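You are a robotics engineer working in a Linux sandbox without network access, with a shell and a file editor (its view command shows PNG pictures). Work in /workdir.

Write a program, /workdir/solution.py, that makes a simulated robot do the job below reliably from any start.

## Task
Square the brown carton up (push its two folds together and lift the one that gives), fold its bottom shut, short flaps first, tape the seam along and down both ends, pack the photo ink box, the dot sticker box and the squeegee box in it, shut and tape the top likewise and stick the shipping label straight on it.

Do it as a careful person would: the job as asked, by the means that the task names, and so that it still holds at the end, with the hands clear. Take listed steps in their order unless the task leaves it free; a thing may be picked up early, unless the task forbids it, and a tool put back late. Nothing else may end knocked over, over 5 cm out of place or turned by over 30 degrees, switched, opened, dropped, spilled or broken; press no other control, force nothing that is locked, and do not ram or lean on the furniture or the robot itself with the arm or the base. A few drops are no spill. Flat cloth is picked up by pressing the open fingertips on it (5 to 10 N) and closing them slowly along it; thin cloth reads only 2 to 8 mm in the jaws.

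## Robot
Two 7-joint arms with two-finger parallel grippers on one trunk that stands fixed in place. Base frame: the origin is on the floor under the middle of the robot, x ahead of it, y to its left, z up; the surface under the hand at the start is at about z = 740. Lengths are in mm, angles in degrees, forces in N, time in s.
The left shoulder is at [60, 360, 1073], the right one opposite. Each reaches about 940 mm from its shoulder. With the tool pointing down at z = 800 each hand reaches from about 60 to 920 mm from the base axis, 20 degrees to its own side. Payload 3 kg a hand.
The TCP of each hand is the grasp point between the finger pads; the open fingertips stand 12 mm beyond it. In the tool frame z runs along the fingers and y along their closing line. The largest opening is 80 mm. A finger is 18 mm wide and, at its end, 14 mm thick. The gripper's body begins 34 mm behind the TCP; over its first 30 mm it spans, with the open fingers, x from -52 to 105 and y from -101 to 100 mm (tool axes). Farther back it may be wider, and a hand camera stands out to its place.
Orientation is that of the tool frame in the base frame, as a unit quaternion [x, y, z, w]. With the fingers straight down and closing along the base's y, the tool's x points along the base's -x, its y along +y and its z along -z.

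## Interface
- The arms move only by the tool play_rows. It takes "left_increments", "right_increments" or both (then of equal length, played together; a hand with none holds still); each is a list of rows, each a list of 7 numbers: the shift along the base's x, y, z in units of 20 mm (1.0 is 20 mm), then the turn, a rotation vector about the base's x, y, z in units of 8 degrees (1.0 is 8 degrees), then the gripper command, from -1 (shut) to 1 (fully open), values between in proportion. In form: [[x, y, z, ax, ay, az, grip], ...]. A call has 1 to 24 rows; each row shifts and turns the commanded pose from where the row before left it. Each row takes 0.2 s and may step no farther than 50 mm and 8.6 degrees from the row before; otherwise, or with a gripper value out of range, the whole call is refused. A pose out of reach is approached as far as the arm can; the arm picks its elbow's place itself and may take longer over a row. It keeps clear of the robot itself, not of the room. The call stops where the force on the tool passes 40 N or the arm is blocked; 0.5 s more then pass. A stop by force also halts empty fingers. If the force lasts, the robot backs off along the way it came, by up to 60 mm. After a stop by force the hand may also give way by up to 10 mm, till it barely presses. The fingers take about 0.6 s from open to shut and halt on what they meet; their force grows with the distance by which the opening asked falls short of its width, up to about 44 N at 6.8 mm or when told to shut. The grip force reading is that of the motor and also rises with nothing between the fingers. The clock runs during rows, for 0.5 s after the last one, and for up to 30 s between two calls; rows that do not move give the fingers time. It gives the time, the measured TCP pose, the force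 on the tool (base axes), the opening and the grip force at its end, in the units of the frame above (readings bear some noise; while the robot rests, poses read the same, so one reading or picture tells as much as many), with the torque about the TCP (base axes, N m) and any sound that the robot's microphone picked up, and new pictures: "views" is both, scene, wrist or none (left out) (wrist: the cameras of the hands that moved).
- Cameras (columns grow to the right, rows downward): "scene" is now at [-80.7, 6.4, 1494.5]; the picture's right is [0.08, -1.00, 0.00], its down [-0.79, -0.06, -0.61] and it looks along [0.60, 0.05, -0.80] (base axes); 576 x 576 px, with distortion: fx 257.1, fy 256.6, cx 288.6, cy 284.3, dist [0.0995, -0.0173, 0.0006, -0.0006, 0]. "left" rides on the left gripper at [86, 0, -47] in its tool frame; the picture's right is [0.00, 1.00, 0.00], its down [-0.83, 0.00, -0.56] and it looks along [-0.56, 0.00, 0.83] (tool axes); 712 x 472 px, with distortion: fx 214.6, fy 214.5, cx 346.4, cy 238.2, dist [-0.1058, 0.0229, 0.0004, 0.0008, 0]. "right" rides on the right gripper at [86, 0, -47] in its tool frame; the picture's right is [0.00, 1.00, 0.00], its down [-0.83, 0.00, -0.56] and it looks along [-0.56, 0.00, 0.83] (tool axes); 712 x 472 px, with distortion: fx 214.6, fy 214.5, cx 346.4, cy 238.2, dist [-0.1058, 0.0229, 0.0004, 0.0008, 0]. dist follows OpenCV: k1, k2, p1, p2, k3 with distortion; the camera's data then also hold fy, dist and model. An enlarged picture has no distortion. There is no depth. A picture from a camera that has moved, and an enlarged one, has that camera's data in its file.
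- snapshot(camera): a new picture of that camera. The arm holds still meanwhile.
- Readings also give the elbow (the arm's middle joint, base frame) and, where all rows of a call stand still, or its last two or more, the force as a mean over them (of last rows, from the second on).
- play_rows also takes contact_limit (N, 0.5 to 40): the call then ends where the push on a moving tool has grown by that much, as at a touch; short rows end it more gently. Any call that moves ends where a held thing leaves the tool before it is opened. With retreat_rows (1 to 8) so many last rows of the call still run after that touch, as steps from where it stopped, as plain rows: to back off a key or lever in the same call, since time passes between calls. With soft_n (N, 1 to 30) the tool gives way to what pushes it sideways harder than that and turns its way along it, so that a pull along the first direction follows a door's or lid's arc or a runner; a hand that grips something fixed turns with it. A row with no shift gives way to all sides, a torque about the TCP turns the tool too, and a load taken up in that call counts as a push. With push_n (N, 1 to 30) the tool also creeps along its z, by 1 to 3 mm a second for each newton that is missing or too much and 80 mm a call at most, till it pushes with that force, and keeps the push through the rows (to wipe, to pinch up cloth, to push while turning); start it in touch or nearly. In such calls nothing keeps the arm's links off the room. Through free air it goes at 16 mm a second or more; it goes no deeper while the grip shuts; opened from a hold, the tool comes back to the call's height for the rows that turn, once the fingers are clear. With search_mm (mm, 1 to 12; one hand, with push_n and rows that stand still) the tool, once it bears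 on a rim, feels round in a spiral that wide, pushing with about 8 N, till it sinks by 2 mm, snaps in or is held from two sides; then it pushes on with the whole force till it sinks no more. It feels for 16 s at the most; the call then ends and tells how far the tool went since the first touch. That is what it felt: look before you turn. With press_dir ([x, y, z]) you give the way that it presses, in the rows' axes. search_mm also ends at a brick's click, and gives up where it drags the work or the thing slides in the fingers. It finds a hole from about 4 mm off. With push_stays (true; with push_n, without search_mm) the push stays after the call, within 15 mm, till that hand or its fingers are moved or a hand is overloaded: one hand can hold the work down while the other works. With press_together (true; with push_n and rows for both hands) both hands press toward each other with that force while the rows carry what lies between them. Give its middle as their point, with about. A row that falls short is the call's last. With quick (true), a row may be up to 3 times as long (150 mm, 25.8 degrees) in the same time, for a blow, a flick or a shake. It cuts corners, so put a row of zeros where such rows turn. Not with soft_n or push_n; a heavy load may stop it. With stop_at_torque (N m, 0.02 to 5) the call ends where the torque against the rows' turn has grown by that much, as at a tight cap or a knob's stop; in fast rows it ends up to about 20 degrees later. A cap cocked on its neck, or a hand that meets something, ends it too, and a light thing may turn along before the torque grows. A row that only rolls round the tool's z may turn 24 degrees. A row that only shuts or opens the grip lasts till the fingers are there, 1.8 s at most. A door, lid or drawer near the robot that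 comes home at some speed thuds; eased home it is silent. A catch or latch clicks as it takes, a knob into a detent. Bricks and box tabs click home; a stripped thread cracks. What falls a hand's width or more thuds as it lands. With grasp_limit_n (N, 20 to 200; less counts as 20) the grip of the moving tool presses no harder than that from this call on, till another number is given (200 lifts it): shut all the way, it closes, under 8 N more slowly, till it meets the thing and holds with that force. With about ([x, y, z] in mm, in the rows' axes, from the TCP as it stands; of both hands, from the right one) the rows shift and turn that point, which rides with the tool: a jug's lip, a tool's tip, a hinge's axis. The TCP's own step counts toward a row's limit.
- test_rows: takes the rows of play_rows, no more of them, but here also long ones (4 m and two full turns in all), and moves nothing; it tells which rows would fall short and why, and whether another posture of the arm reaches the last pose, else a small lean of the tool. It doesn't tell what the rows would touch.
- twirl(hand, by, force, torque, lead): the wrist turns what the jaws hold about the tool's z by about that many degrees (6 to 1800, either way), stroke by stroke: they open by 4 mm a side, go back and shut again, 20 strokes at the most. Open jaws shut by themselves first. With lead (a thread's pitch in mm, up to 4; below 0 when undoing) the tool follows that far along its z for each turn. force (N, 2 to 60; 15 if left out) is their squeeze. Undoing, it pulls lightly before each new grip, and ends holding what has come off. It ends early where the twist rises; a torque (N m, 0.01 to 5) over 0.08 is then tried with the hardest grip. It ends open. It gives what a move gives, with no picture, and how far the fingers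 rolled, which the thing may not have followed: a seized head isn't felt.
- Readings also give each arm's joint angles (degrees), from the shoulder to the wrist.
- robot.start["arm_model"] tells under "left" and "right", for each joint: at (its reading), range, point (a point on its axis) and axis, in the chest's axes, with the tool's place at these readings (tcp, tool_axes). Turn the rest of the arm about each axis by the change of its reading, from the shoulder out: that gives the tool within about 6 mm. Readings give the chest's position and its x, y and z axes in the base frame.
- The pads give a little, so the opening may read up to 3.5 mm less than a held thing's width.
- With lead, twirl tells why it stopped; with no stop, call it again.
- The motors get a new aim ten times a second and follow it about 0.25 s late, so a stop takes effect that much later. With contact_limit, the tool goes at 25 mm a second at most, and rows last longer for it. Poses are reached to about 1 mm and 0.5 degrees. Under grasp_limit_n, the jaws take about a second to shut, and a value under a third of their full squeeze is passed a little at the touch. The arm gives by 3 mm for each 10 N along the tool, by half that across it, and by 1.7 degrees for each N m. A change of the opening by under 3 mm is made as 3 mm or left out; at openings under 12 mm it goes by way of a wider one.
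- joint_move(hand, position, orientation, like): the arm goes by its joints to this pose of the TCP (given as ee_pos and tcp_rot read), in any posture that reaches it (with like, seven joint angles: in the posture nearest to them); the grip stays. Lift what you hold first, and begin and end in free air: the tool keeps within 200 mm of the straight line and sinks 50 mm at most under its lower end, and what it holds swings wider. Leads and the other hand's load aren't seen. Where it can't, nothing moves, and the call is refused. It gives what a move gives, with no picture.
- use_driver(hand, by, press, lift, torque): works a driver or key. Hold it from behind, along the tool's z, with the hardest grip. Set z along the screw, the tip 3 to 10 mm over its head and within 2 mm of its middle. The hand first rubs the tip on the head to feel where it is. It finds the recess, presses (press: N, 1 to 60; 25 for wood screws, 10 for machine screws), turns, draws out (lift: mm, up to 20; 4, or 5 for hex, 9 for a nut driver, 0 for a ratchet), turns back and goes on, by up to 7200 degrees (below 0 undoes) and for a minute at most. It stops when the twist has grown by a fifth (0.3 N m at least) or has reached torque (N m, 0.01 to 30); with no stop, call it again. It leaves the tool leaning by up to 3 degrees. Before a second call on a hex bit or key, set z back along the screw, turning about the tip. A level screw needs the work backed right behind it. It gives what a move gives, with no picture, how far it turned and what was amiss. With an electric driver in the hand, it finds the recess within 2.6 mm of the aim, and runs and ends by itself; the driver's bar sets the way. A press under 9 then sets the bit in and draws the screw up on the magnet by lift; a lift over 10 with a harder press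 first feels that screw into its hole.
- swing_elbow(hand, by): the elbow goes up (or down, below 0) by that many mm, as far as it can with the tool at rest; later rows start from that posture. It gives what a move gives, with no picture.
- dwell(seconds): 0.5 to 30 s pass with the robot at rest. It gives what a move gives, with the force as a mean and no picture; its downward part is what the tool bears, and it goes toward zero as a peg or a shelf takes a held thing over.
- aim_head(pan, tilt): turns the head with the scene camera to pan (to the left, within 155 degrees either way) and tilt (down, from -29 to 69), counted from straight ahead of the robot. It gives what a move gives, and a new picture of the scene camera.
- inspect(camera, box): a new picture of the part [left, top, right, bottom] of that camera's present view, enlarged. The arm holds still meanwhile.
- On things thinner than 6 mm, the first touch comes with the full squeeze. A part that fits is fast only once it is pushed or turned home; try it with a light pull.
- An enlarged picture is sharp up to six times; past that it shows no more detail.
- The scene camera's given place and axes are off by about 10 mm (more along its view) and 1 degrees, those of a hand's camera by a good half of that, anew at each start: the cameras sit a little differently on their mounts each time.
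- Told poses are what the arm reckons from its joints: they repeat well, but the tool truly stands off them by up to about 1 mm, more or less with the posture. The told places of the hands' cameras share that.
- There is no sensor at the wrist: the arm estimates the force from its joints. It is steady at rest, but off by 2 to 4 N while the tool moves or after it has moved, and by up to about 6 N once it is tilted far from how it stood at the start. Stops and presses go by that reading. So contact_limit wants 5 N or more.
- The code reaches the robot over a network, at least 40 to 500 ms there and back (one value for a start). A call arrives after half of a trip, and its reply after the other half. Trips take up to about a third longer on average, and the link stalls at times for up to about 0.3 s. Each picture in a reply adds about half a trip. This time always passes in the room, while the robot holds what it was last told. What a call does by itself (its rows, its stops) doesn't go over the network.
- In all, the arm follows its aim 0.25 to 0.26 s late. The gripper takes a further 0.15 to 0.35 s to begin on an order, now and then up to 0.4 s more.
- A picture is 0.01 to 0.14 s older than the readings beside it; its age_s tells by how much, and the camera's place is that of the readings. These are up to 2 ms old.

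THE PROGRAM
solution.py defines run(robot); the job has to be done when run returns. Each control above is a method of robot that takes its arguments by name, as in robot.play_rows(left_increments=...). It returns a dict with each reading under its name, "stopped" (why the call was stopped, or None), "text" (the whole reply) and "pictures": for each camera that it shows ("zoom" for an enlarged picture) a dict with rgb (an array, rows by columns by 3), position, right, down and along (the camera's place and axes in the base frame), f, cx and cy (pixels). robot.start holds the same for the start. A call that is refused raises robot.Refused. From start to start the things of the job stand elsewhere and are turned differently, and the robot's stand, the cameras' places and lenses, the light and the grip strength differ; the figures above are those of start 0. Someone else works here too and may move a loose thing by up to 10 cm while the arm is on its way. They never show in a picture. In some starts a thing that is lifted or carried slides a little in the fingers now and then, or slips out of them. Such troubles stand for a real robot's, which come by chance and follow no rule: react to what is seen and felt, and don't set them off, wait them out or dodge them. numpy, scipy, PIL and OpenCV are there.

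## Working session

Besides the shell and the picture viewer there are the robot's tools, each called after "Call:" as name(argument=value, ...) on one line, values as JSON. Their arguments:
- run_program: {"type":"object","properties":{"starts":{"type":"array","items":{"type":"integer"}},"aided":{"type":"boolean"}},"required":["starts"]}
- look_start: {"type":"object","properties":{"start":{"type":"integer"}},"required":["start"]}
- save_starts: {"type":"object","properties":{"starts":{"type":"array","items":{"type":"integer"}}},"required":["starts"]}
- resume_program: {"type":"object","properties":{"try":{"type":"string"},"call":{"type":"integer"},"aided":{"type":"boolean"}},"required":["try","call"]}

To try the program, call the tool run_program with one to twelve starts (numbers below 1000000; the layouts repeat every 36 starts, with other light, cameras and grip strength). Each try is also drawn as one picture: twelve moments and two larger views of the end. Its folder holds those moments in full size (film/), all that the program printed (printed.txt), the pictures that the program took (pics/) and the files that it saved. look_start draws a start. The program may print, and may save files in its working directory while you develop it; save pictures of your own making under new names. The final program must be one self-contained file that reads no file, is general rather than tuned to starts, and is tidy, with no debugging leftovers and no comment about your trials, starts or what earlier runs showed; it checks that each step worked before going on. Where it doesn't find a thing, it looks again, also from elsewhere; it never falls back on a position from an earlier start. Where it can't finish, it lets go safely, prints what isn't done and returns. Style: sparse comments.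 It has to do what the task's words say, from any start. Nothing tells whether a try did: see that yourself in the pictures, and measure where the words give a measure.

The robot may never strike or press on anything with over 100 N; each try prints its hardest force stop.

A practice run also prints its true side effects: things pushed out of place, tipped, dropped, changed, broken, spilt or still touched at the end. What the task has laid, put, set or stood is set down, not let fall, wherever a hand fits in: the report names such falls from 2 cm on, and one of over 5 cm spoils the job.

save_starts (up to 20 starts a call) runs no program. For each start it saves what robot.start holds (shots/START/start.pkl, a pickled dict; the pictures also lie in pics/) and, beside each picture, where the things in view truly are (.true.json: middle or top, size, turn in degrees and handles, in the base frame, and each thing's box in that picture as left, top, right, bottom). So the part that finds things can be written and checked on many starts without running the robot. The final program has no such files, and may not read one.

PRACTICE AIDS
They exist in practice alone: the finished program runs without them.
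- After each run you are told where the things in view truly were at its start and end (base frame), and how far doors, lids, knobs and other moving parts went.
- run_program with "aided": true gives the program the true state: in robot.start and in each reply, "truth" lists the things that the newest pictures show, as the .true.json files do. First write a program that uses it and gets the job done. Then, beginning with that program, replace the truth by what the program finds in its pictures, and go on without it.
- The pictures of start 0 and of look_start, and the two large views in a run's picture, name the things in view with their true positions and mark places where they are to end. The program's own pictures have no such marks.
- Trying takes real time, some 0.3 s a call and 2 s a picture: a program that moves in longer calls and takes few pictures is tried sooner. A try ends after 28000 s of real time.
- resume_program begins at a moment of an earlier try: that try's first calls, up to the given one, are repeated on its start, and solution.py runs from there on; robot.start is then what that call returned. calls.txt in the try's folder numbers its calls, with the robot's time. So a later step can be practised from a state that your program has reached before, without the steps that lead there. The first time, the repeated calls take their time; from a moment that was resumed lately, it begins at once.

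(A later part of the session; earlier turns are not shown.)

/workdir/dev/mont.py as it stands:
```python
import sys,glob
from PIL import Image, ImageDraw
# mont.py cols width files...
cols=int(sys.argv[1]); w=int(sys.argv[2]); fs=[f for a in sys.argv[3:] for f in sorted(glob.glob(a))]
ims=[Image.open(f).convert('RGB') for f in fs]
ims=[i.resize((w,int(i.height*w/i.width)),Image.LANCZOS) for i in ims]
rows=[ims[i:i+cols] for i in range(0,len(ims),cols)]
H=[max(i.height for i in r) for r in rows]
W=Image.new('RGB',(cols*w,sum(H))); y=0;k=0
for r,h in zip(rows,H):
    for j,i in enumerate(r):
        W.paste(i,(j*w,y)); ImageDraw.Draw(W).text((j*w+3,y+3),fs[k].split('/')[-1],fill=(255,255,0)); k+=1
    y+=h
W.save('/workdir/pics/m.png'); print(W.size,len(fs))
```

```bash
cd /workdir; ls; ls st dev
```

```text
__pycache__
dev
p.py
p_old.py
pics
runs
shots
solution.py
st
start0
tab.py
dev:
bik.py
cam.py
fake.py
kin.py
lg.py
lib0.py
mk.sh
mont.py
off.py
tc.json
z.sh

st:
10_erect.py
20_long.py
30_gun.py
40_tape.py
99_run.py
```

```bash
cd /workdir; cat dev/lib0.py; cat dev/kin.py; cat dev/cam.py
```

```text
import numpy as np, cv2, json, math, time
T00=time.time()
from scipy.spatial.transform import Rotation as Rot
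A=lambda *v: np.array(v,float)
def unit(v):
    v=np.asarray(v,float); return v/np.linalg.norm(v)
def Rz(a): return Rot.from_euler('z',a,degrees=True).as_matrix()
def Rax(ax,a): return Rot.from_rotvec(unit(ax)*np.radians(a)).as_matrix()
def frame(z,x):
    z=unit(z); x=unit(np.asarray(x,float)-z*np.dot(x,z)); return np.column_stack([x,np.cross(z,x),z])
DOWN=frame([0,0,-1],[-1,0,0])
def ease(n):
    w=np.minimum(1,np.minimum((np.arange(n)+1)/2.0,(n-np.arange(n)-0.5)/2.5)); return np.cumsum(w)/w.sum()
class Bot:
    def __init__(s,robot):
        s.r=robot; s.last=robot.start
        if 'left_ee_pos' not in s.last: s.last=robot.dwell(seconds=0.5)
        s.grip={h:s.last[h+'_grip_width'] for h in ('left','right')}
        s.cmd={h:(s.pos(h),s.rot(h)) for h in ('left','right')}
        s.n=0; s.quiet=False; s.strict=True
        st=robot.start if 'arm_model' in robot.start else __import__('pickle').load(open('/workdir/shots/0/start.pkl','rb'))
        s.arm={h:Arm(st['arm_model'][h],np.array(st['chest position'])) for h in s.cmd}
    def pos(s,h): return np.array(s.last[h+'_ee_pos'])
    def rot(s,h): return Rot.from_quat(s.last[h+'_tcp_rot']).as_matrix()
    def force(s,h): return np.array(s.last[h+'_wrist_force'])
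    def play(s,W,**kw):
        rows={}
        for h,w in W.items():
            p0,R0=s.cmd[h]; rows[h]=[]
            for p,R,*g in w:
                if g and g[0] is not None: s.grip[h]=g[0]
                rows[h].append(list((p-p0)/20)+list(np.degrees(Rot.from_matrix(R@R0.T).as_rotvec())/8)+[float(np.clip(s.grip[h]/40-1,-1,1))]); p0,R0=p,R
            s.cmd[h]=(p0,R0)
        n=len(next(iter(rows.values())))
        for i in range(0,n,24):
            s.last=s.r.play_rows(**{h+'_increments':rows[h][i:i+24] for h in rows},**kw)
            for k in s.last:
                if 'out of reach' in k: print('  REACH',k[:5],s.last[k][:90]); raise RuntimeError('reach')
            if s.last['stopped']: break
        for h in W:
            if s.last['stopped'] or np.linalg.norm(s.pos(h)-s.cmd[h][0])>14 or 'push_n' in kw or 'soft_n' in kw: s.cmd[h]=(s.pos(h),s.rot(h))
        if not s.quiet or s.last['stopped']: s.show(W)
        if s.last['stopped'] and s.strict and 'contact_limit' not in kw: raise RuntimeError('stop')
        return s.last
    def q(s,h): return np.array(s.last[h+'_joint angles'])
    def route(s,h,p,R):
        p0,R0=s.cmd[h]; p=p0 if p is None else np.asarray(p,float); R=R0 if R is None else R
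        ax=np.cross(R0[:,2],R[:,2]); sw=ax/(np.linalg.norm(ax)+1e-12)*np.arctan2(np.linalg.norm(ax),R0[:,2]@R[:,2])
        M=(Rot.from_rotvec(sw).as_matrix()@R0).T@R; tw=np.degrees(np.arctan2(M[1,0],M[0,0]))
        make=lambda tw:lambda k:(p0+(p-p0)*k,Rot.from_rotvec(sw*k).as_matrix()@R0@Rz(tw*k))
        if abs(tw)>70:
            def cost(t):
                n=int((abs(t)+np.degrees(np.linalg.norm(sw)))/25)+2
                Q,err=s.arm[h].track([make(t)(k) for k in np.arange(1,n+1)/n],s.q(h))
                return (err>8)*1000+abs(t)*0.1+max(0,30-s.arm[h].margin(Q[-1])[6])*3
            tw=min((tw,tw-360*np.sign(tw)),key=cost)
        return make(tw),np.linalg.norm(p-p0),np.hypot(tw,np.degrees(np.linalg.norm(sw)))
    def go(s,left=None,right=None,step=45,turn=8.4,hold=0,**kw):
        T={}
        for h,t in (('left',left),('right',right)):
            if t is not None:
                p,R,g=(list(t)+[None,None])[:3]; T[h]=s.route(h,p,R)+(g,)
        need=max(max(t[1]/step,t[2]/turn) for t in T.values())
        n=1
        while np.diff(np.r_[0,ease(n)]).max()*need>1 or (n<3 and need*step>6): n+=1
        return s.play({h:[t[0](k)+(t[3],) for k in np.r_[ease(n),np.ones(hold)]] for h,t in T.items()},**kw)
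    def show(s,T=('left','right')):
        print('t%.1f'%s.last['t'],' | '.join('%s %s F%s w%.0f'%(h[0],s.last[h+'_ee_pos'],np.round(s.last[h+'_wrist_force']).astype(int),s.last[h+'_grip_width']) for h in T),(s.last['stopped'] or '')[:70])
    def zoom(s,cam,box): return s.r.inspect(camera=cam,box=box)['pictures']['zoom']
    def snap(s,cam): return s.r.snapshot(camera=cam)['pictures'][cam]
class Arm:
    def __init__(s,model,chest):
        s.q0=np.array(model['at']); s.lim=np.array(model['range'],float)
        s.P=np.array(model['point'])+chest; s.W=np.array([unit(a) for a in model['axis']])
        s.tcp=np.array(model['tcp'])+chest
        s.R=Rot.from_matrix(np.array(model['tool_axes']).T).as_matrix()
        s.K=[np.array([[0,-w[2],w[1]],[w[2],0,-w[0]],[-w[1],w[0],0]]) for w in s.W]
        s.K2=[k@k for k in s.K]
    def fk(s,q):
        R=np.eye(3); t=np.zeros(3); P=np.empty((7,3)); W=np.empty((7,3))
        a=np.radians(np.asarray(q)-s.q0); sn,cs=np.sin(a),1-np.cos(a)
        for i in range(7):
            P[i]=R@s.P[i]+t; W[i]=R@s.W[i]
            R=R+R@(sn[i]*s.K[i]+cs[i]*s.K2[i]); t=P[i]-R@s.P[i]
        return R@s.tcp+t,R@s.R,P,W
    def ik(s,p,R,q,it=60,center=0.0):
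        q=np.array(q,float); mid=s.lim.mean(1); half=(s.lim[:,1]-s.lim[:,0])/2
        for _ in range(it):
            p1,R1,P,W=s.fk(q)
            e=np.r_[(p-p1)/300,Rot.from_matrix(R@R1.T).as_rotvec()]
            J=np.vstack([np.cross(W,p1-P).T/300,W.T])
            x=(q-mid)/half
            w=1/(1+30*np.clip(abs(x)-0.8,0,1)*5)
            Ji=(J*w).T@np.linalg.inv((J*w)@J.T+2e-3*np.eye(6))
            n=-center*x**5
            dq=Ji@e+n-Ji@(J@n)
            dq*=min(1,0.35/(abs(dq).max()+1e-9))
            q=np.clip(q+np.degrees(dq),s.lim[:,0]+1,s.lim[:,1]-1)
            if abs(dq).max()<2e-4: break
        p1,R1,_,_=s.fk(q)
        return q,np.linalg.norm(p1-p)+300*Rot.from_matrix(R@R1.T).magnitude()
    def margin(s,q): return np.minimum(q-s.lim[:,0],s.lim[:,1]-q)
    def track(s,poses,q):
        Q=[]; worst=0
        for p,R in poses:
            q,e=s.ik(p,R,q,15,0.1); Q.append(q); worst=max(worst,e)
        return np.array(Q),worst
def rays(pic,uv):
    uv=np.asarray(uv,float).reshape(-1,2)
    K=np.array([[pic['f'],0,pic['cx']],[0,pic.get('fy',pic['f']),pic['cy']],[0,0,1]])
    n=cv2.undistortPointsIter(uv.reshape(-1,1,2),K,np.array(pic.get('dist',np.zeros(5)),float),None,None,(cv2.TERM_CRITERIA_COUNT,40,0)).reshape(-1,2)
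    return n[:,:1]*np.array(pic['right'])+n[:,1:]*np.array(pic['down'])+np.array(pic['along'])
def onplane(pic,uv,z):
    d=rays(pic,uv); o=np.array(pic['position'])
    return o+d*((z-o[2])/d[:,2])[:,None]
def project(pic,P):
    P=np.asarray(P,float); d=P-np.array(pic['position'])
    w=d@np.array(pic['along']); w=np.where(w>1,w,np.nan)
    x,y=d@np.array(pic['right'])/w,d@np.array(pic['down'])/w
    k1,k2,p1,p2,_=pic.get('dist',np.zeros(5)); r=x*x+y*y; g=1+k1*r+k2*r*r
    g=np.where(r<(6 if k1<0 else 3.2),g,np.nan) if k1 else g
    x,y=x*g+2*p1*x*y+p2*(r+2*x*x),y*g+p1*(r+2*y*y)+2*p2*x*y
    return np.stack([pic['f']*x+pic['cx'],pic.get('fy',pic['f'])*y+pic['cy']],-1)
def zoomat(b,cam,P,half):
    pic=b.snap(cam); u,v=project(pic,P); h,w=pic['rgb'].shape[:2]
    hv=half*h/w
    u=np.clip(u,half,w-half); v=np.clip(v,hv,h-hv)
    return b.zoom(cam,[int(u-half),int(v-hv),int(u+half),int(v+hv)])
Z=A(0,0,1)
def things(r): 
    t=r['truth']; t=t['things'] if isinstance(t,dict) else t
    return {x['name']:x for x in t}
def state(b,tag='',P=None,half=70):
    if P is not None and hasattr(b,'scene'):
        u,v=project(b.scene,P)
        r=b.r.inspect(camera='scene',box=[int(u-half),int(v-half),int(u+half),int(v+half)])
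    else:
        r=b.r.snapshot(camera='scene'); b.scene=r['pictures']['scene']
        if P is not None: return state(b,tag,P,half)
    T=things(r)
    c=T.get('brown carton',{})
    print(tag,c.get('centre'),c.get('yaw'),c.get('tilt'),' '.join('%s%.0f'%(''.join(w[0] for w in n.split()[2:]).replace('b','k',1 if 'back' in n else 0),t['now']) for n,t in sorted(T.items()) if 'brown' in n and 'now' in t))
    return T
def hd(a): return A(np.cos(np.radians(a)),np.sin(np.radians(a)),0)
def lean(toward,t,camera_away=True):
    t=np.radians(t); z=toward*np.sin(t)-Z*np.cos(t)
    x=-toward*np.cos(t)-Z*np.sin(t)
    return frame(z,x if camera_away else -x)
U=A(1,-1,0)/2**.5; V=A(1,1,0)/2**.5
def tilt(d,t,up=True):
    t=np.radians(t); z=d*np.cos(t)-Z*np.sin(t); return frame(z,(d*np.sin(t)+Z*np.cos(t))*(1 if up else -1))
def jm(b,h,p,R,like=None):
    kw={} if like is None else {'like':[float(x) for x in like]}
    b.last=b.r.joint_move(hand=h,position=[float(x) for x in p],orientation=list(Rot.from_matrix(R).as_quat()),**kw)
    b.cmd[h]=(b.pos(h),b.rot(h)); b.show([h]); print('  q',np.round(b.last[h+'_joint angles']))
def J(b): print('  q',*[np.round(b.last[h+'_joint angles']).astype(int) for h in ('left','right')])
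class Count:
    def __init__(s,r,n): s.r=r; s.n=n; s.start=r.start; s.Refused=r.Refused
    def __getattr__(s,k):
        f=getattr(s.r,k)
        def g(**kw):
            x=f(**kw); s.n+=1
            open('log.jsonl','a').write(json.dumps([s.n,k,{a:v for a,v in kw.items()},{a:v for a,v in x.items() if a not in ('pictures','truth','text')},x.get('text','') if x.get('stopped') or 'sound' in x.get('text','') else ''],default=lambda o:np.asarray(o).tolist())+'\n')
            for key in x:
                if 'sound' in key or 'heard' in key: print('  SOUND',x[key])
            return x
        return g
def stages(robot,L,first=None,run=None,upto=None):
    import pickle
    S={'n':0}
    if first: S=pickle.load(open('/workdir/runs/%s/%s.pkl'%(run,first),'rb'))
    b=Bot(Count(robot,S['n']))
    if first: b.cmd,b.grip,b.scene=S['cmd'],S['grip'],S['scene']
    else: b.scene={k:v for k,v in robot.start['pictures']['scene'].items() if k!='rgb'}
    names=[f.__name__ for f in L]
    for f in L[names.index(first)+1 if first else 0:]:
        try:
            if f(b,S) is False: break
        except RuntimeError as e:
            import traceback; print('ABORT',e,[x.line[:90] for x in traceback.extract_tb(e.__traceback__) if x.name==f.__name__]); J(b); state(b,'abort',S.get('W',S['C'])+Z*100); break
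        S.update(n=b.r.n,cmd=b.cmd,grip=b.grip,scene=b.scene); pickle.dump(S,open(f.__name__+'.pkl','wb'))
        print('==',f.__name__,'call',b.r.n,'real %.0f'%(time.time()-T00))
        if f.__name__==upto: break
```

```bash
cd /workdir; for f in st/*.py; do echo "#### $f"; cat $f; done; cat dev/mk.sh
```

```text
#### st/10_erect.py
def drag(b,S):
    T=things(b.r.start); S['O']=O=A(205,-164,740)
    C=A(*T['brown carton']['centre'][:2],740); y0=T['brown carton']['yaw']
    C1=O+U*345+V*135
    def hands(C,y,z):
        u=hd(y); return dict(left=(C-u*55+Z*z,lean(u,15),0),right=(C+u*190+Z*z,lean(-u,0,False),0))
    b.quiet=True
    b.go(**hands(C,y0,50)); b.go(**hands(C,y0,20),step=10)
    b.go(**hands(C1,-45,20),step=20)
    b.go(**hands(C1,-45,50)); S['C']=C1
    state(b,'dragged',C1); print(C1)
sn=lambda a:np.sin(np.radians(a)); cs=lambda a:np.cos(np.radians(a))
def opening(b,S):
    C=S['C']; u=U
    def L(x,t,z=0):
        R=lean(u,t); return (C+u*(x-105)+Z*(2.2+18*sn(t)+z)-12*R[:,2]+9*R[:,0],R,50)
    RR=lean(-u,-4,False)
    def Rt(x,a,z=0): return (C+u*(x+105+150*cs(a)+9)+Z*(3.5+150*sn(a)+5.5+z),RR,50)
    def both(a):
        x=80*np.clip((a-25)/65,0,1)**1.3; t=6+32*np.clip((a-45)/45,0,1); sq=np.interp(a,[8,25,40],[9,3,0])
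        return L(x+sq*0.8,t,np.interp(a,[10,30],[0,2.5])),Rt(x-sq*1.2,a,-8*np.clip((a-45)/45,0,1))
    def run(al):
        w=[both(a) for a in al]; b.play({'left':[x[0] for x in w],'right':[x[1] for x in w]})
    b.quiet=True
    b.go(left=L(-12,6,25),right=Rt(12,2,25))
    b.go(left=L(-12,6,1),right=Rt(12,2),step=10)
    b.go(left=L(0,6),right=Rt(0,2),step=6)
    b.quiet=False
    b.go(*both(2),step=3)
    run(np.linspace(2,25,11)[1:])
    state(b,'a25',C+u*75)
    run(25+67*ease(14))
    state(b,'a90',C+u*75)
    b.play({'right':[Rt(80,a,-8) for a in 92-62*ease(10)]})
    b.go(right=(b.pos('right')+u*20+Z*100,),left=(b.pos('left')-u*40+Z*120,lean(u,10)))
    S['T']=state(b,'rel',C+u*75)
def stand(b,S):
    T=S['T']; f=T['brown carton back bottom flap']; al=T['brown carton left wall']['now']
    C=A(*T['brown carton']['centre'][:2],740); u=hd(T['brown carton']['yaw']); v=np.cross(Z,u)
    off=150*np.cos(np.radians(al)); hgt=150*np.sin(np.radians(al))
    p=C+u*(off/2)-v*102+Z*(f['centre'][2]-740)
    R=frame(v,-u)
    b.quiet=True
    b.go(left=(A(430,200,1050),),right=(p-v*140+u*60+Z*160,lean(v,0)@Rz(90))); J(b)
    b.go(right=(p-v*70+Z*10,R,60)); J(b)
    b.go(right=(p,R),step=20)
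    b.quiet=False
    b.go(right=(None,None,0),hold=2)
    b.go(right=(p+Z*120,R))
    state(b,'lifted',C+Z*150)
    Q=Rax(u,-90); rel=-v*102+Z*(hgt/2+1.75)   # TCP from the carton's middle
    W=S['O']+U*400+V*150; S['W']=W
    b.go(right=(W+Z*170+Q@rel,Q@R)); J(b)
    state(b,'hang',W+Z*100)
    b.go(right=(W+Z*126+Q@rel,Q@R),step=15)
    S['T']=state(b,'down',W+Z*100); print(W)
    for n,t in S['T'].items():
        if 'brown' in n: print(n,t.get('centre'),t.get('now'),t.get('pivot'))
def pinch(W,a,yaw=-45,z=0,g=0,t=18,e=62):
    u=hd(yaw); v=np.cross(Z,u); d=75*cs(a)*u+(75*sn(a)+1.75)*v
    return dict(left=(W-d-u*e+Z*(240+z),lean(u,t),g),right=(W+d+u*e+Z*(240+z),lean(-u,t),g))
def shear(b,W,a0,a1,**k):
    w=[pinch(W,a,**k) for a in a0+(a1-a0)*ease(int(abs(a1-a0)/7)+3)]
    b.play({h:[x[h] for x in w] for h in ('left','right')})
def grab(b,S):
    W=S['W']; b.quiet=True
    b.go(right=(None,None,50),hold=2)
    b.go(right=(b.pos('right')+Z*70,))
    T=state(b,'free',W+Z*100); a=T['brown carton left wall']['now']
    b.go(**pinch(W,a,z=55,g=34,e=55,t=28)); J(b)
    b.go(**pinch(W,a,g=34,e=55,t=28),step=25)
    b.go(**pinch(W,a,g=12,e=55,t=28))
    b.go(**pinch(W,a,g=12,e=75,t=28),step=10)
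    b.go(**pinch(W,a,e=75,t=28)); S['a']=a
    state(b,'pinched',W+Z*100)
def where(T):
    W=(A(*T['brown carton']['centre'])+A(*T['brown carton back wall']['centre']))/2; W[2]=740
    return W,180-T['brown carton back wall']['now'],T['brown carton']['yaw']
def both(b,w,**k): return b.play({h:[x[h] for x in w] for h in ('left','right')},**k)
def square(b,S):
    W=S['W']; a=S['a']; b.quiet=False; yaw=-90
    W1=S['O']+U*350+V*155
    k=dict(e=75,t=28)
    both(b,[pinch(W+(W1-W)*x,a+(92-a)*x,-45+(yaw+45)*x,z=4*min(1,4*x,4-4*x),**k) for x in ease(14)]); W=S['W']=W1
    shear(b,W,92,133,yaw=yaw,**k); J(b)
    state(b,'over',W+Z*100)
    shear(b,W,133,92,yaw=yaw,**k)
    b.go(**pinch(W,92,yaw,g=40,**k))
    b.go(**pinch(W,92,yaw,g=40,z=60,e=100,t=27))
    S['W'],S['a'],S['yaw']=where(state(b,'free',W+Z*100)); S['H']=173.5
def short(b,S):
    W,s,H=S['W'],hd(S['yaw']),S['H']; b.quiet=True; t=10
    def one(h,x,z):
        d=s if h=='left' else -s
        zt=d*sn(t)-Z*cs(t); up=d*cs(t)+Z*sn(t)
        return (W+d*(x-105)+Z*(H+z)-40*up-12*zt,frame(zt,hd(S['yaw']-90)),80)
    pose=lambda x,z:{h:one(h,x,z) for h in ('left','right')}
    b.go(**pose(-30,130)); J(b)
    b.go(**pose(-25,58))
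    path=[(-16,58),(-4,56),(8,52),(20,45),(30,35),(36,22),(38,8),(36,-4),(32,-13),(28,-19),(25,-22)]
    b.quiet=False
    both(b,[pose(*p) for p in path]); J(b)
    both(b,[pose(*p) for p in [(25,-15),(25,0),(25,20),(20,50),(10,90),(0,110)]])
    S['W'],S['a'],S['yaw']=where(state(b,'short',W+Z*150))
#### st/20_long.py
def tip(p,R,g=0):
    return (p-12*R[:,2]+Z*(9*abs(R[2,0])+(g/2+14)*abs(R[2,1])),R,g)
def long(b,S,da=70,tl=50,sp=80):
    W,s,H=S['W'],hd(S['yaw']),S['H']+3.5; w=np.cross(Z,s); b.quiet=True
    P=lambda a,c,z:W+s*a+w*c+Z*(H+z)
    R0=lean(-w,4); RL=lean(hd(S['yaw']+da),tl); RR=lean(-s,12)
    b.go(right=tip(P(0,36,110),R0,80),left=tip(P(-sp,-125,100),RL)); J(b)
    b.go(right=tip(P(0,36,-19),R0,80),left=tip(P(-sp,-108,58),RL),step=30)
    path=[(-20,62),(-10,62),(0,60),(10,55),(19,46),(26,36),(31,25),(35,14),(37,7),(37,4)]
    b.play({'left':[tip(P(-sp,x-75,z-3),RL) for x,z in path]})
    b.go(left=tip(P(-sp,-38,-3),RL),right=tip(P(10,36,100),R0,80))
    b.go(right=tip(P(70,80,100),RR,30))
    b.go(right=tip(P(70,80,60),RR,30))
    b.quiet=False
    b.play({'right':[tip(P(70,60-60*sn(a)+3.5*cs(a),60*cs(a)+2*sn(a)),RR,30) for a in -12+102*ease(13)]}); J(b)
    state(b,'back',W+Z*150)
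    RL=S['RL']=lean(hd(S['yaw']+25),30)
    b.go(left=tip(P(-sp,-38,25),b.cmd['left'][1]),right=tip(P(70,0,0),RR,30))
    b.go(left=tip(P(-85,0,20),RL,30)); J(b)
    b.go(left=tip(P(-85,0,-1),RL,30),step=10)
    b.go(right=tip(P(90,0,150),RR))
    T=state(b,'held',W+Z*150)
    S['W'],S['a'],S['yaw']=where(T)
#### st/30_gun.py
def gunpose(P,s,psi,gx=35,lam=30):
    x=-cs(psi)*s-sn(psi)*Z; y=-sn(psi)*s+cs(psi)*Z; z=np.cross(x,y)
    return P-(235-gx)*x+33*y, frame(-z*cs(lam)+x*sn(lam),-x),0
def gun(b,S):
    G=S['O']+A(622,-399,29)+hd(50)*35; R=lean(hd(50),30); b.quiet=True
    b.go(right=(G+Z*200-hd(50)*40,R,60))
    b.go(right=(G+Z*40,R,60))
    b.go(right=(G,R,60),step=15)
    b.go(right=(G,R,0),hold=2)
    b.go(right=(G+Z*300-hd(50)*100,R,0))
    W,t,H=S['W'],-hd(S['yaw']),S['H']+7
    b.go(right=gunpose(W-t*190+Z*(H-20),t,105)); J(b)
def park(b,S):
    G=S['O']+A(622,-399,29)+hd(50)*35; R=lean(hd(50),30); b.quiet=True
    b.go(right=(G+Z*300-hd(50)*100,R,0)); J(b)
    b.go(right=(G+Z*40,R,0)); b.quiet=False
    b.go(right=(G+Z*1.5,R,0),step=8)
    b.go(right=(None,None,60),hold=2); b.quiet=True
    b.go(right=(G+Z*220-hd(50)*60,R,60)); print(things(b.r.snapshot(camera='scene')).get('red tape gun'))
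#### st/40_tape.py
def tape(b,S):
    W,t,H=S['W'],-hd(S['yaw']),S['H']+7; b.quiet=True
    g=lambda a,z,psi:gunpose(W+t*a+Z*(H+z),t,psi)
    def run(*K):
        P=[]
        for k0,k1 in zip(K,K[1:]):
            n=int(max(np.hypot(k1[0]-k0[0],k1[1]-k0[1])/8,abs(k1[2]-k0[2])/4))+1
            P+=[g(*(A(*k0)+(A(*k1)-k0)*(i+1)/n)) for i in range(n)]
        b.play({'right':P}); print('  ',K[-1],b.force('right').round(),b.last['right_torque'],b.last['right_grip_width'])
    b.go(left=(b.cmd['left'][0]-Z*4,),step=2)
    b.go(right=g(-135,-46,105))
    b.go(right=g(-122,-46,105),step=4)
    b.go(right=g(-112,-46,105),step=3)
    run((-112,-46,105),(-112,-3,98),(-114,4,88),(-112,9,78),(-105,10,75),(-95,10,75),(-40,10,80))
    b.go(left=(b.pos('left')+Z*40+t*60,)); b.go(left=(W+t*330+A(-80,0,H+120),))
    run((-40,10,80),(95,10.5,85),(110,10.5,90),(140,12,95))
    run((140,12,95),(140,-23,95))
    b.go(right=g(140,70,95)); b.go(right=g(-220,70,105))
    S['W'],S['a'],S['yaw']=where(state(b,'taped',W+Z*H,50)); S['yaw']=(S['yaw']+180)%180-180
def reach(R,g,d,depth):
    C=A(*[(x,y*(g/2+14+11*k),12-46*k) for x in(-9,9) for y in(-1,1) for k in np.linspace(0,1,12)])@R.T
    return (C[C[:,2]<=C[:,2].min()+depth]@d).max()
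def turn(b,S):
    W,H,y=S['W'],S['H']+7,S['yaw']; b.quiet=True
    R={'left':lean(unit((W-A(60,360,0))*A(1,1,0)),30),'right':lean(hd(140),8)}
    def pose(y,end,gap,z):
        t=-hd(y); w=np.cross(t,Z); o={}
        for h,k in (('left',1),('right',-1)):
            c,d=(k*(-t*108.5-w*60),k*t) if end else (k*(t*88-w*78.5),k*w)
            p=W+c-d*(gap+reach(R[h],0,d,22)); low=reach(R[h],0,-Z,99)
            o[h]=(p+Z*(H+z+low),R[h],0)
        return o
    total=(y+90)+180
    for end,by in ((0,80),(1,total-80)):
        b.go(**pose(y,end,12,30)); J(b)
        b.go(**pose(y,end,12,-22),step=25)
        both(b,[pose(y,end,g,-22) for g in (8,4)]+[pose(y-by*k,end,0,-22) for k in ease(int(by/7)+3)]); b.show(); J(b)
        y-=by
        b.go(**pose(y,end,8,-22)); b.go(**pose(y,end,8,30))
        state(b,'turn',W+Z*H,50)
    b.go(left=(W+A(-60,230,H+120),),right=(W+A(30,-200,H+150),))
    S['W'],S['a'],S['yaw']=where(state(b,'turned',W+Z*H,50)); S['yaw']=(S['yaw']+180)%180-180
def hold(b,S):
    W,s,H=S['W'],hd(S['yaw']),S['H']+3.5; RL=lean(hd(S['yaw']+25),30)
    b.go(left=tip(W-s*85+Z*(H+25),RL,30))
    b.go(left=tip(W-s*85+Z*(H-1),RL,30),step=10)
def gun2(b,S): hold(b,S); gun(b,S)
def tape2(b,S): tape(b,S)
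def park2(b,S):
    park(b,S); W,t,H=S['W'],-hd(S['yaw']),S['H']+7
    b.go(left=(W+t*200+Z*(H+30),lean(-t,20),60),right=(W-t*200+Z*(H+30),lean(t,20),60)); J(b); b.snap('left'); b.snap('right')
#### st/99_run.py
def run(robot):
    stages(robot,[drag,opening,stand,grab,square,short,long,gun,tape,park,turn,gun2,tape2,park2],first='gun',run='031_start1')
cd /workdir; cat st/*.py > p.py; cat dev/lib0.py dev/kin.py dev/cam.py p.py > solution.py; python3 -m py_compile solution.py && echo built
```

Call:
resume_program(try="031_start1", call=66, aided=true)

```text
start 1: the program ran to its end; ended at 269 s after 61 calls; force stops 0; side effects: none; picture: runs/036_start1/film.png
truly, at the start (base frame, mm): brown carton middle [562.0, -244.0, 742.0], turned -45.0 degrees; photo ink box middle [346.0, -192.0, 761.0], turned -134.0 degrees; brown carton inside top [531.0, -275.0, 818.0], turned -45.0 degrees; dot sticker box middle [436.0, -50.0, 759.0], turned -100.0 degrees; squeegee box middle [716.0, -85.0, 752.0], turned 94.0 degrees; shipping label middle [548.0, 11.0, 815.0], turned -45.0 degrees; label feeder middle [566.0, 29.0, 777.0], turned -45.0 degrees; brown carton back bottom flap middle [605.0, -413.0, 751.0], turned to 0.0 degrees (shut 90.0, open 0.0); brown carton front bottom flap middle [499.0, -307.0, 742.0], turned to 0.0 degrees (shut 90.0, open 0.0); brown carton left bottom flap middle [481.0, -283.0, 748.0], turned to 0.0 degrees (shut 90.0, open 0.0); brown carton left top flap middle [601.0, -163.0, 748.0], turned to 0.0 degrees (shut 90.0, open 0.0); brown carton back wall middle [668.0, -350.0, 751.0], turned to 178.0 degrees (shut 90.0, open 0.0); brown carton front top flap middle [625.0, -181.0, 742.0], turned to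 0.0 degrees (shut 90.0, open 0.0); light switch rocker middle [872.0, 165.0, 1193.0], turned to 7.0 degrees (shut -7.0, open 7.0); brown carton left wall middle [541.0, -223.0, 748.0], turned to 2.0 degrees (shut 90.0, open 0.0); carton leaflet middle [915.0, -40.0, 873.0], turned -45.0 degrees
truly, at the end (base frame, mm): brown carton middle [627.0, -299.0, 866.0], turned 90.0 degrees; photo ink box middle [346.0, -192.0, 761.0], turned -134.0 degrees; brown carton inside top [551.0, -299.0, 911.0], turned 90.0 degrees; dot sticker box middle [436.0, -50.0, 759.0], turned -100.0 degrees; squeegee box middle [716.0, -85.0, 752.0], turned 94.0 degrees; shipping label middle [548.0, 11.0, 815.0], turned -45.0 degrees; brown carton left wall middle [550.0, -408.0, 866.0], turned to 91.6 degrees (shut 90.0, open 0.0); brown carton right wall middle [551.0, -194.0, 866.0], turned to 91.6 degrees (shut 90.0, open 0.0); brown carton left bottom flap middle [549.0, -370.0, 913.0], turned to 90.0 degrees (shut 90.0, open 0.0); brown carton right bottom flap middle [552.0, -233.0, 913.0], turned to 90.0 degrees (shut 90.0, open 0.0); brown carton left top flap middle [550.0, -409.0, 782.0], turned to -0.9 degrees (shut 90.0, open 0.0); brown carton right top flap middle [551.0, -194.0, 782.0], turned to -0.0 degrees (shut 90.0, open 0.0); brown carton back bottom flap middle [512.0, -303.0, 917.0], turned to 90.2 degrees (shut 90.0, open 0.0); brown carton front bottom flap middle [589.0, -299.0, 917.0], turned to 90.3 degrees (shut 90.0, open 0.0); label feeder middle [566.0, 29.0, 777.0], turned -45.0 degrees; brown carton back wall middle [474.0, -303.0, 866.0], turned to 88.4 degrees (shut 90.0, open 0.0)
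truly, parts that move: brown carton back bottom flap turns from 90 (shut) to 0 (open) degrees: 0 at the start, 0 to 90.3 on the way, 90.2 at the end; brown carton front bottom flap turns from 90 (shut) to 0 (open) degrees: 0 at the start, 0 to 90.3 on the way, 90.3 at the end; brown carton left bottom flap turns from 90 (shut) to 0 (open) degrees: 0 at the start, 0 to 90 on the way, 90 at the end; brown carton left top flap turns from 90 (shut) to 0 (open) degrees: 0 at the start, -1 to 0 on the way, -0.9 at the end; brown carton back wall turns from 90 (shut) to 0 (open) degrees: 178 at the start, 88.4 to 178 on the way, 88.4 at the end; brown carton front top flap turns from 90 (shut) to 0 (open) degrees: 0 at the start, -0.2 to 1.2 on the way, 0.8 at the end; light switch rocker turns from -7 (shut) to 7 (open) degrees: 7 at the start, 7 to 7 on the way, 7 at the end; brown carton left wall turns from 90 (shut) to 0 (open) degrees: 2 at the start, 2 to 91.6 on the way, 91.6 at the end
  SOUND rip
  SOUND rip, rip, rip
   (-40, 10, 80) [-1. -2.  9.] [-0.29, -0.09, 0.12] 22.1
  SOUND rip, rip, rip
   (140, 12, 95) [-1.  0. -3.] [0.19, -0.37, -0.13] 21.8
  SOUND snap
   (140, -23, 95) [ 0.  0. -4.] [0.08, -0.13, 0.3] 21.8
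taped [472.0, -296.0, 866.0] -96.0 90 kbf90 kw88 fbf90 lbf90 ltf-1 lw92 rbf90 rw92
== tape call 78 real 39
  q [-65  28  99 138 -29  22 -12] [-67  64  77  69 -38  70 -56]
t169.6 r [846.8, -535.2, 771.1] F[ 0  0 -1] w22 
t171.6 r [846.4, -535.7, 769.9] F[0 0 0] w60 
{'name': 'red tape gun', 'centre': [873.0, -478.0, 769.0], 'size': [307.0, 125.0, 58.0], 'yaw': 50.0, 'tilt': 0, 'foot_top_z': [740.0, 798.0], 'handles': [[826.0, -561.0, 769.0]]}
== park call 84 real 58
  q [ 19  26  35 115 -46  16  35] [ -71   57   83  108  -52   77 -112]
t184.0 l [628.9, -196.4, 911.7] F[ 0  4 -2] w0 | r [464.9, -403.7, 910.7] F[0 1 1] w0 
  q [ 14  51  36  86 -43  24  14] [-103   56   93  145  -58   66 -106]
turn [537.0, -225.0, 866.0] -175.0 90 kbf90 ktf1 kw88 fbf90 ftf1 lbf90 lw92 rbf90 rtf-0 rw92
  q [ 26  29  35 110 -50  21  43] [ -58   57   77   98  -50   78 -110]
t195.3 l [608.2, -171.9, 911.7] F[0 1 0] w0 | r [486.4, -428.6, 910.9] F[0 0 0] w0 
  q [ 11  47  37  95 -45  21  17] [-101   54   91  140  -56   66 -110]
turn [627.0, -299.0, 866.0] 90.0 90 kbf90 ktf1 kw88 fbf90 lbf90 ltf-1 lw92 rbf90 rtf-0 rw92
turned [627.0, -299.0, 866.0] 90.0 90 kbf90 kw88 fbf90 lbf90 ltf-1 lw92 rbf90 rtf-0 rw92
== turn call 98 real 84
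  q [ 10  44  42  99 -42  21   8] [-127   66   92  142  -90   12 -144]
== gun2 call 106 real 117
   (-40, 10, 80) [-1. -1.  8.] [-0.29, -0.18, -0.01] 22.1
   (140, 12, 95) [ 0.  0. -4.] [-0.27, -0.27, -0.01] 21.8
   (140, -23, 95) [-0.  2. -2.] [0.14, -0.14, 0.15] 21.8
taped [627.0, -299.0, 866.0] 90.0 90 kbf90 kw88 fbf90 lbf90 lw92 rbf90 rtf-0 rw92
== tape2 call 118 real 155
  q [-72  29 107 144 -32  22  -7] [-66  62  74  70 -33  69 -57]
t261.0 r [847.3, -534.8, 770.0] F[ 0 -1 -1] w22 
t263.0 r [847.3, -534.6, 768.3] F[ 0  0 -1] w60 
{'name': 'red tape gun', 'centre': [874.0, -477.0, 769.0], 'size': [307.0, 125.0, 58.0], 'yaw': 50.0, 'tilt': 0, 'foot_top_z': [740.0, 798.0], 'handles': [[827.0, -560.0, 769.0]]}
  q [-14  44  62 108 -35  40 -30] [-102   58   87  126  -43   64  -79]
== park2 call 127 real 183
```

View /workdir/runs/036_start1/film.png

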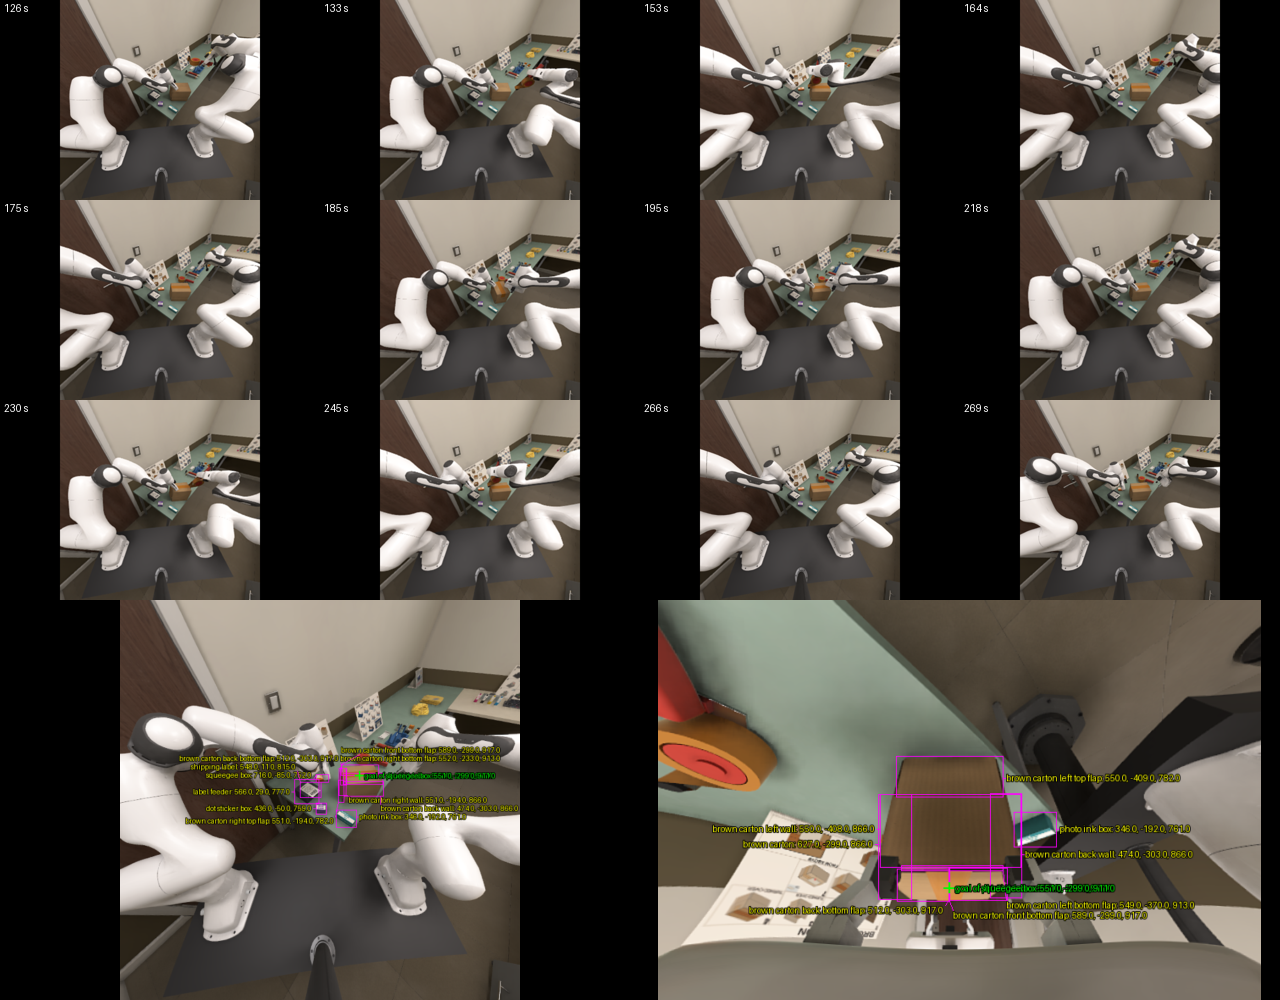

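```bash
cd /workdir; ls runs/036_start1 runs/036_start1/pics; cat runs/036_start1/printed.txt | tail -30; cat dev/z.sh
```

```text
runs/036_start1:
calls.txt
film
film.png
gun2.pkl
log.jsonl
park.pkl
park2.pkl
pics
printed.txt
solution.py
tape.pkl
tape2.pkl
turn.pkl

runs/036_start1/pics:
107_zoom.json
107_zoom.png
115_scene.json
115_scene.png
122_zoom.json
122_zoom.png
129_zoom.json
129_zoom.png
131_zoom.json
131_zoom.png
155_zoom.json
155_zoom.png
162_scene.json
162_scene.png
164_left.json
164_left.png
165_right.json
165_right.png
taped [472.0, -296.0, 866.0] -96.0 90 kbf90 kw88 fbf90 lbf90 ltf-1 lw92 rbf90 rw92
== tape call 78 real 39
  q [-65  28  99 138 -29  22 -12] [-67  64  77  69 -38  70 -56]
t169.6 r [846.8, -535.2, 771.1] F[ 0  0 -1] w22 
t171.6 r [846.4, -535.7, 769.9] F[0 0 0] w60 
{'name': 'red tape gun', 'centre': [873.0, -478.0, 769.0], 'size': [307.0, 125.0, 58.0], 'yaw': 50.0, 'tilt': 0, 'foot_top_z': [740.0, 798.0], 'handles': [[826.0, -561.0, 769.0]]}
== park call 84 real 58
  q [ 19  26  35 115 -46  16  35] [ -71   57   83  108  -52   77 -112]
t184.0 l [628.9, -196.4, 911.7] F[ 0  4 -2] w0 | r [464.9, -403.7, 910.7] F[0 1 1] w0 
  q [ 14  51  36  86 -43  24  14] [-103   56   93  145  -58   66 -106]
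turn [537.0, -225.0, 866.0] -175.0 90 kbf90 ktf1 kw88 fbf90 ftf1 lbf90 lw92 rbf90 rtf-0 rw92
  q [ 26  29  35 110 -50  21  43] [ -58   57   77   98  -50   78 -110]
t195.3 l [608.2, -171.9, 911.7] F[0 1 0] w0 | r [486.4, -428.6, 910.9] F[0 0 0] w0 
  q [ 11  47  37  95 -45  21  17] [-101   54   91  140  -56   66 -110]
turn [627.0, -299.0, 866.0] 90.0 90 kbf90 ktf1 kw88 fbf90 lbf90 ltf-1 lw92 rbf90 rtf-0 rw92
turned [627.0, -299.0, 866.0] 90.0 90 kbf90 kw88 fbf90 lbf90 ltf-1 lw92 rbf90 rtf-0 rw92
== turn call 98 real 84
  q [ 10  44  42  99 -42  21   8] [-127   66   92  142  -90   12 -144]
== gun2 call 106 real 117
   (-40, 10, 80) [-1. -1.  8.] [-0.29, -0.18, -0.01] 22.1
   (140, 12, 95) [ 0.  0. -4.] [-0.27, -0.27, -0.01] 21.8
   (140, -23, 95) [-0.  2. -2.] [0.14, -0.14, 0.15] 21.8
taped [627.0, -299.0, 866.0] 90.0 90 kbf90 kw88 fbf90 lbf90 lw92 rbf90 rtf-0 rw92
== tape2 call 118 real 155
  q [-72  29 107 144 -32  22  -7] [-66  62  74  70 -33  69 -57]
t261.0 r [847.3, -534.8, 770.0] F[ 0 -1 -1] w22 
t263.0 r [847.3, -534.6, 768.3] F[ 0  0 -1] w60 
{'name': 'red tape gun', 'centre': [874.0, -477.0, 769.0], 'size': [307.0, 125.0, 58.0], 'yaw': 50.0, 'tilt': 0, 'foot_top_z': [740.0, 798.0], 'handles': [[827.0, -560.0, 769.0]]}
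  q [-14  44  62 108 -35  40 -30] [-102   58   87  126  -43   64  -79]
== park2 call 127 real 183
cd /workdir; d=$(ls -d runs/* | tail -1); python3 dev/mont.py ${1:-4} ${2:-400} "$d/pics/${3:-*zoom}.png"
```

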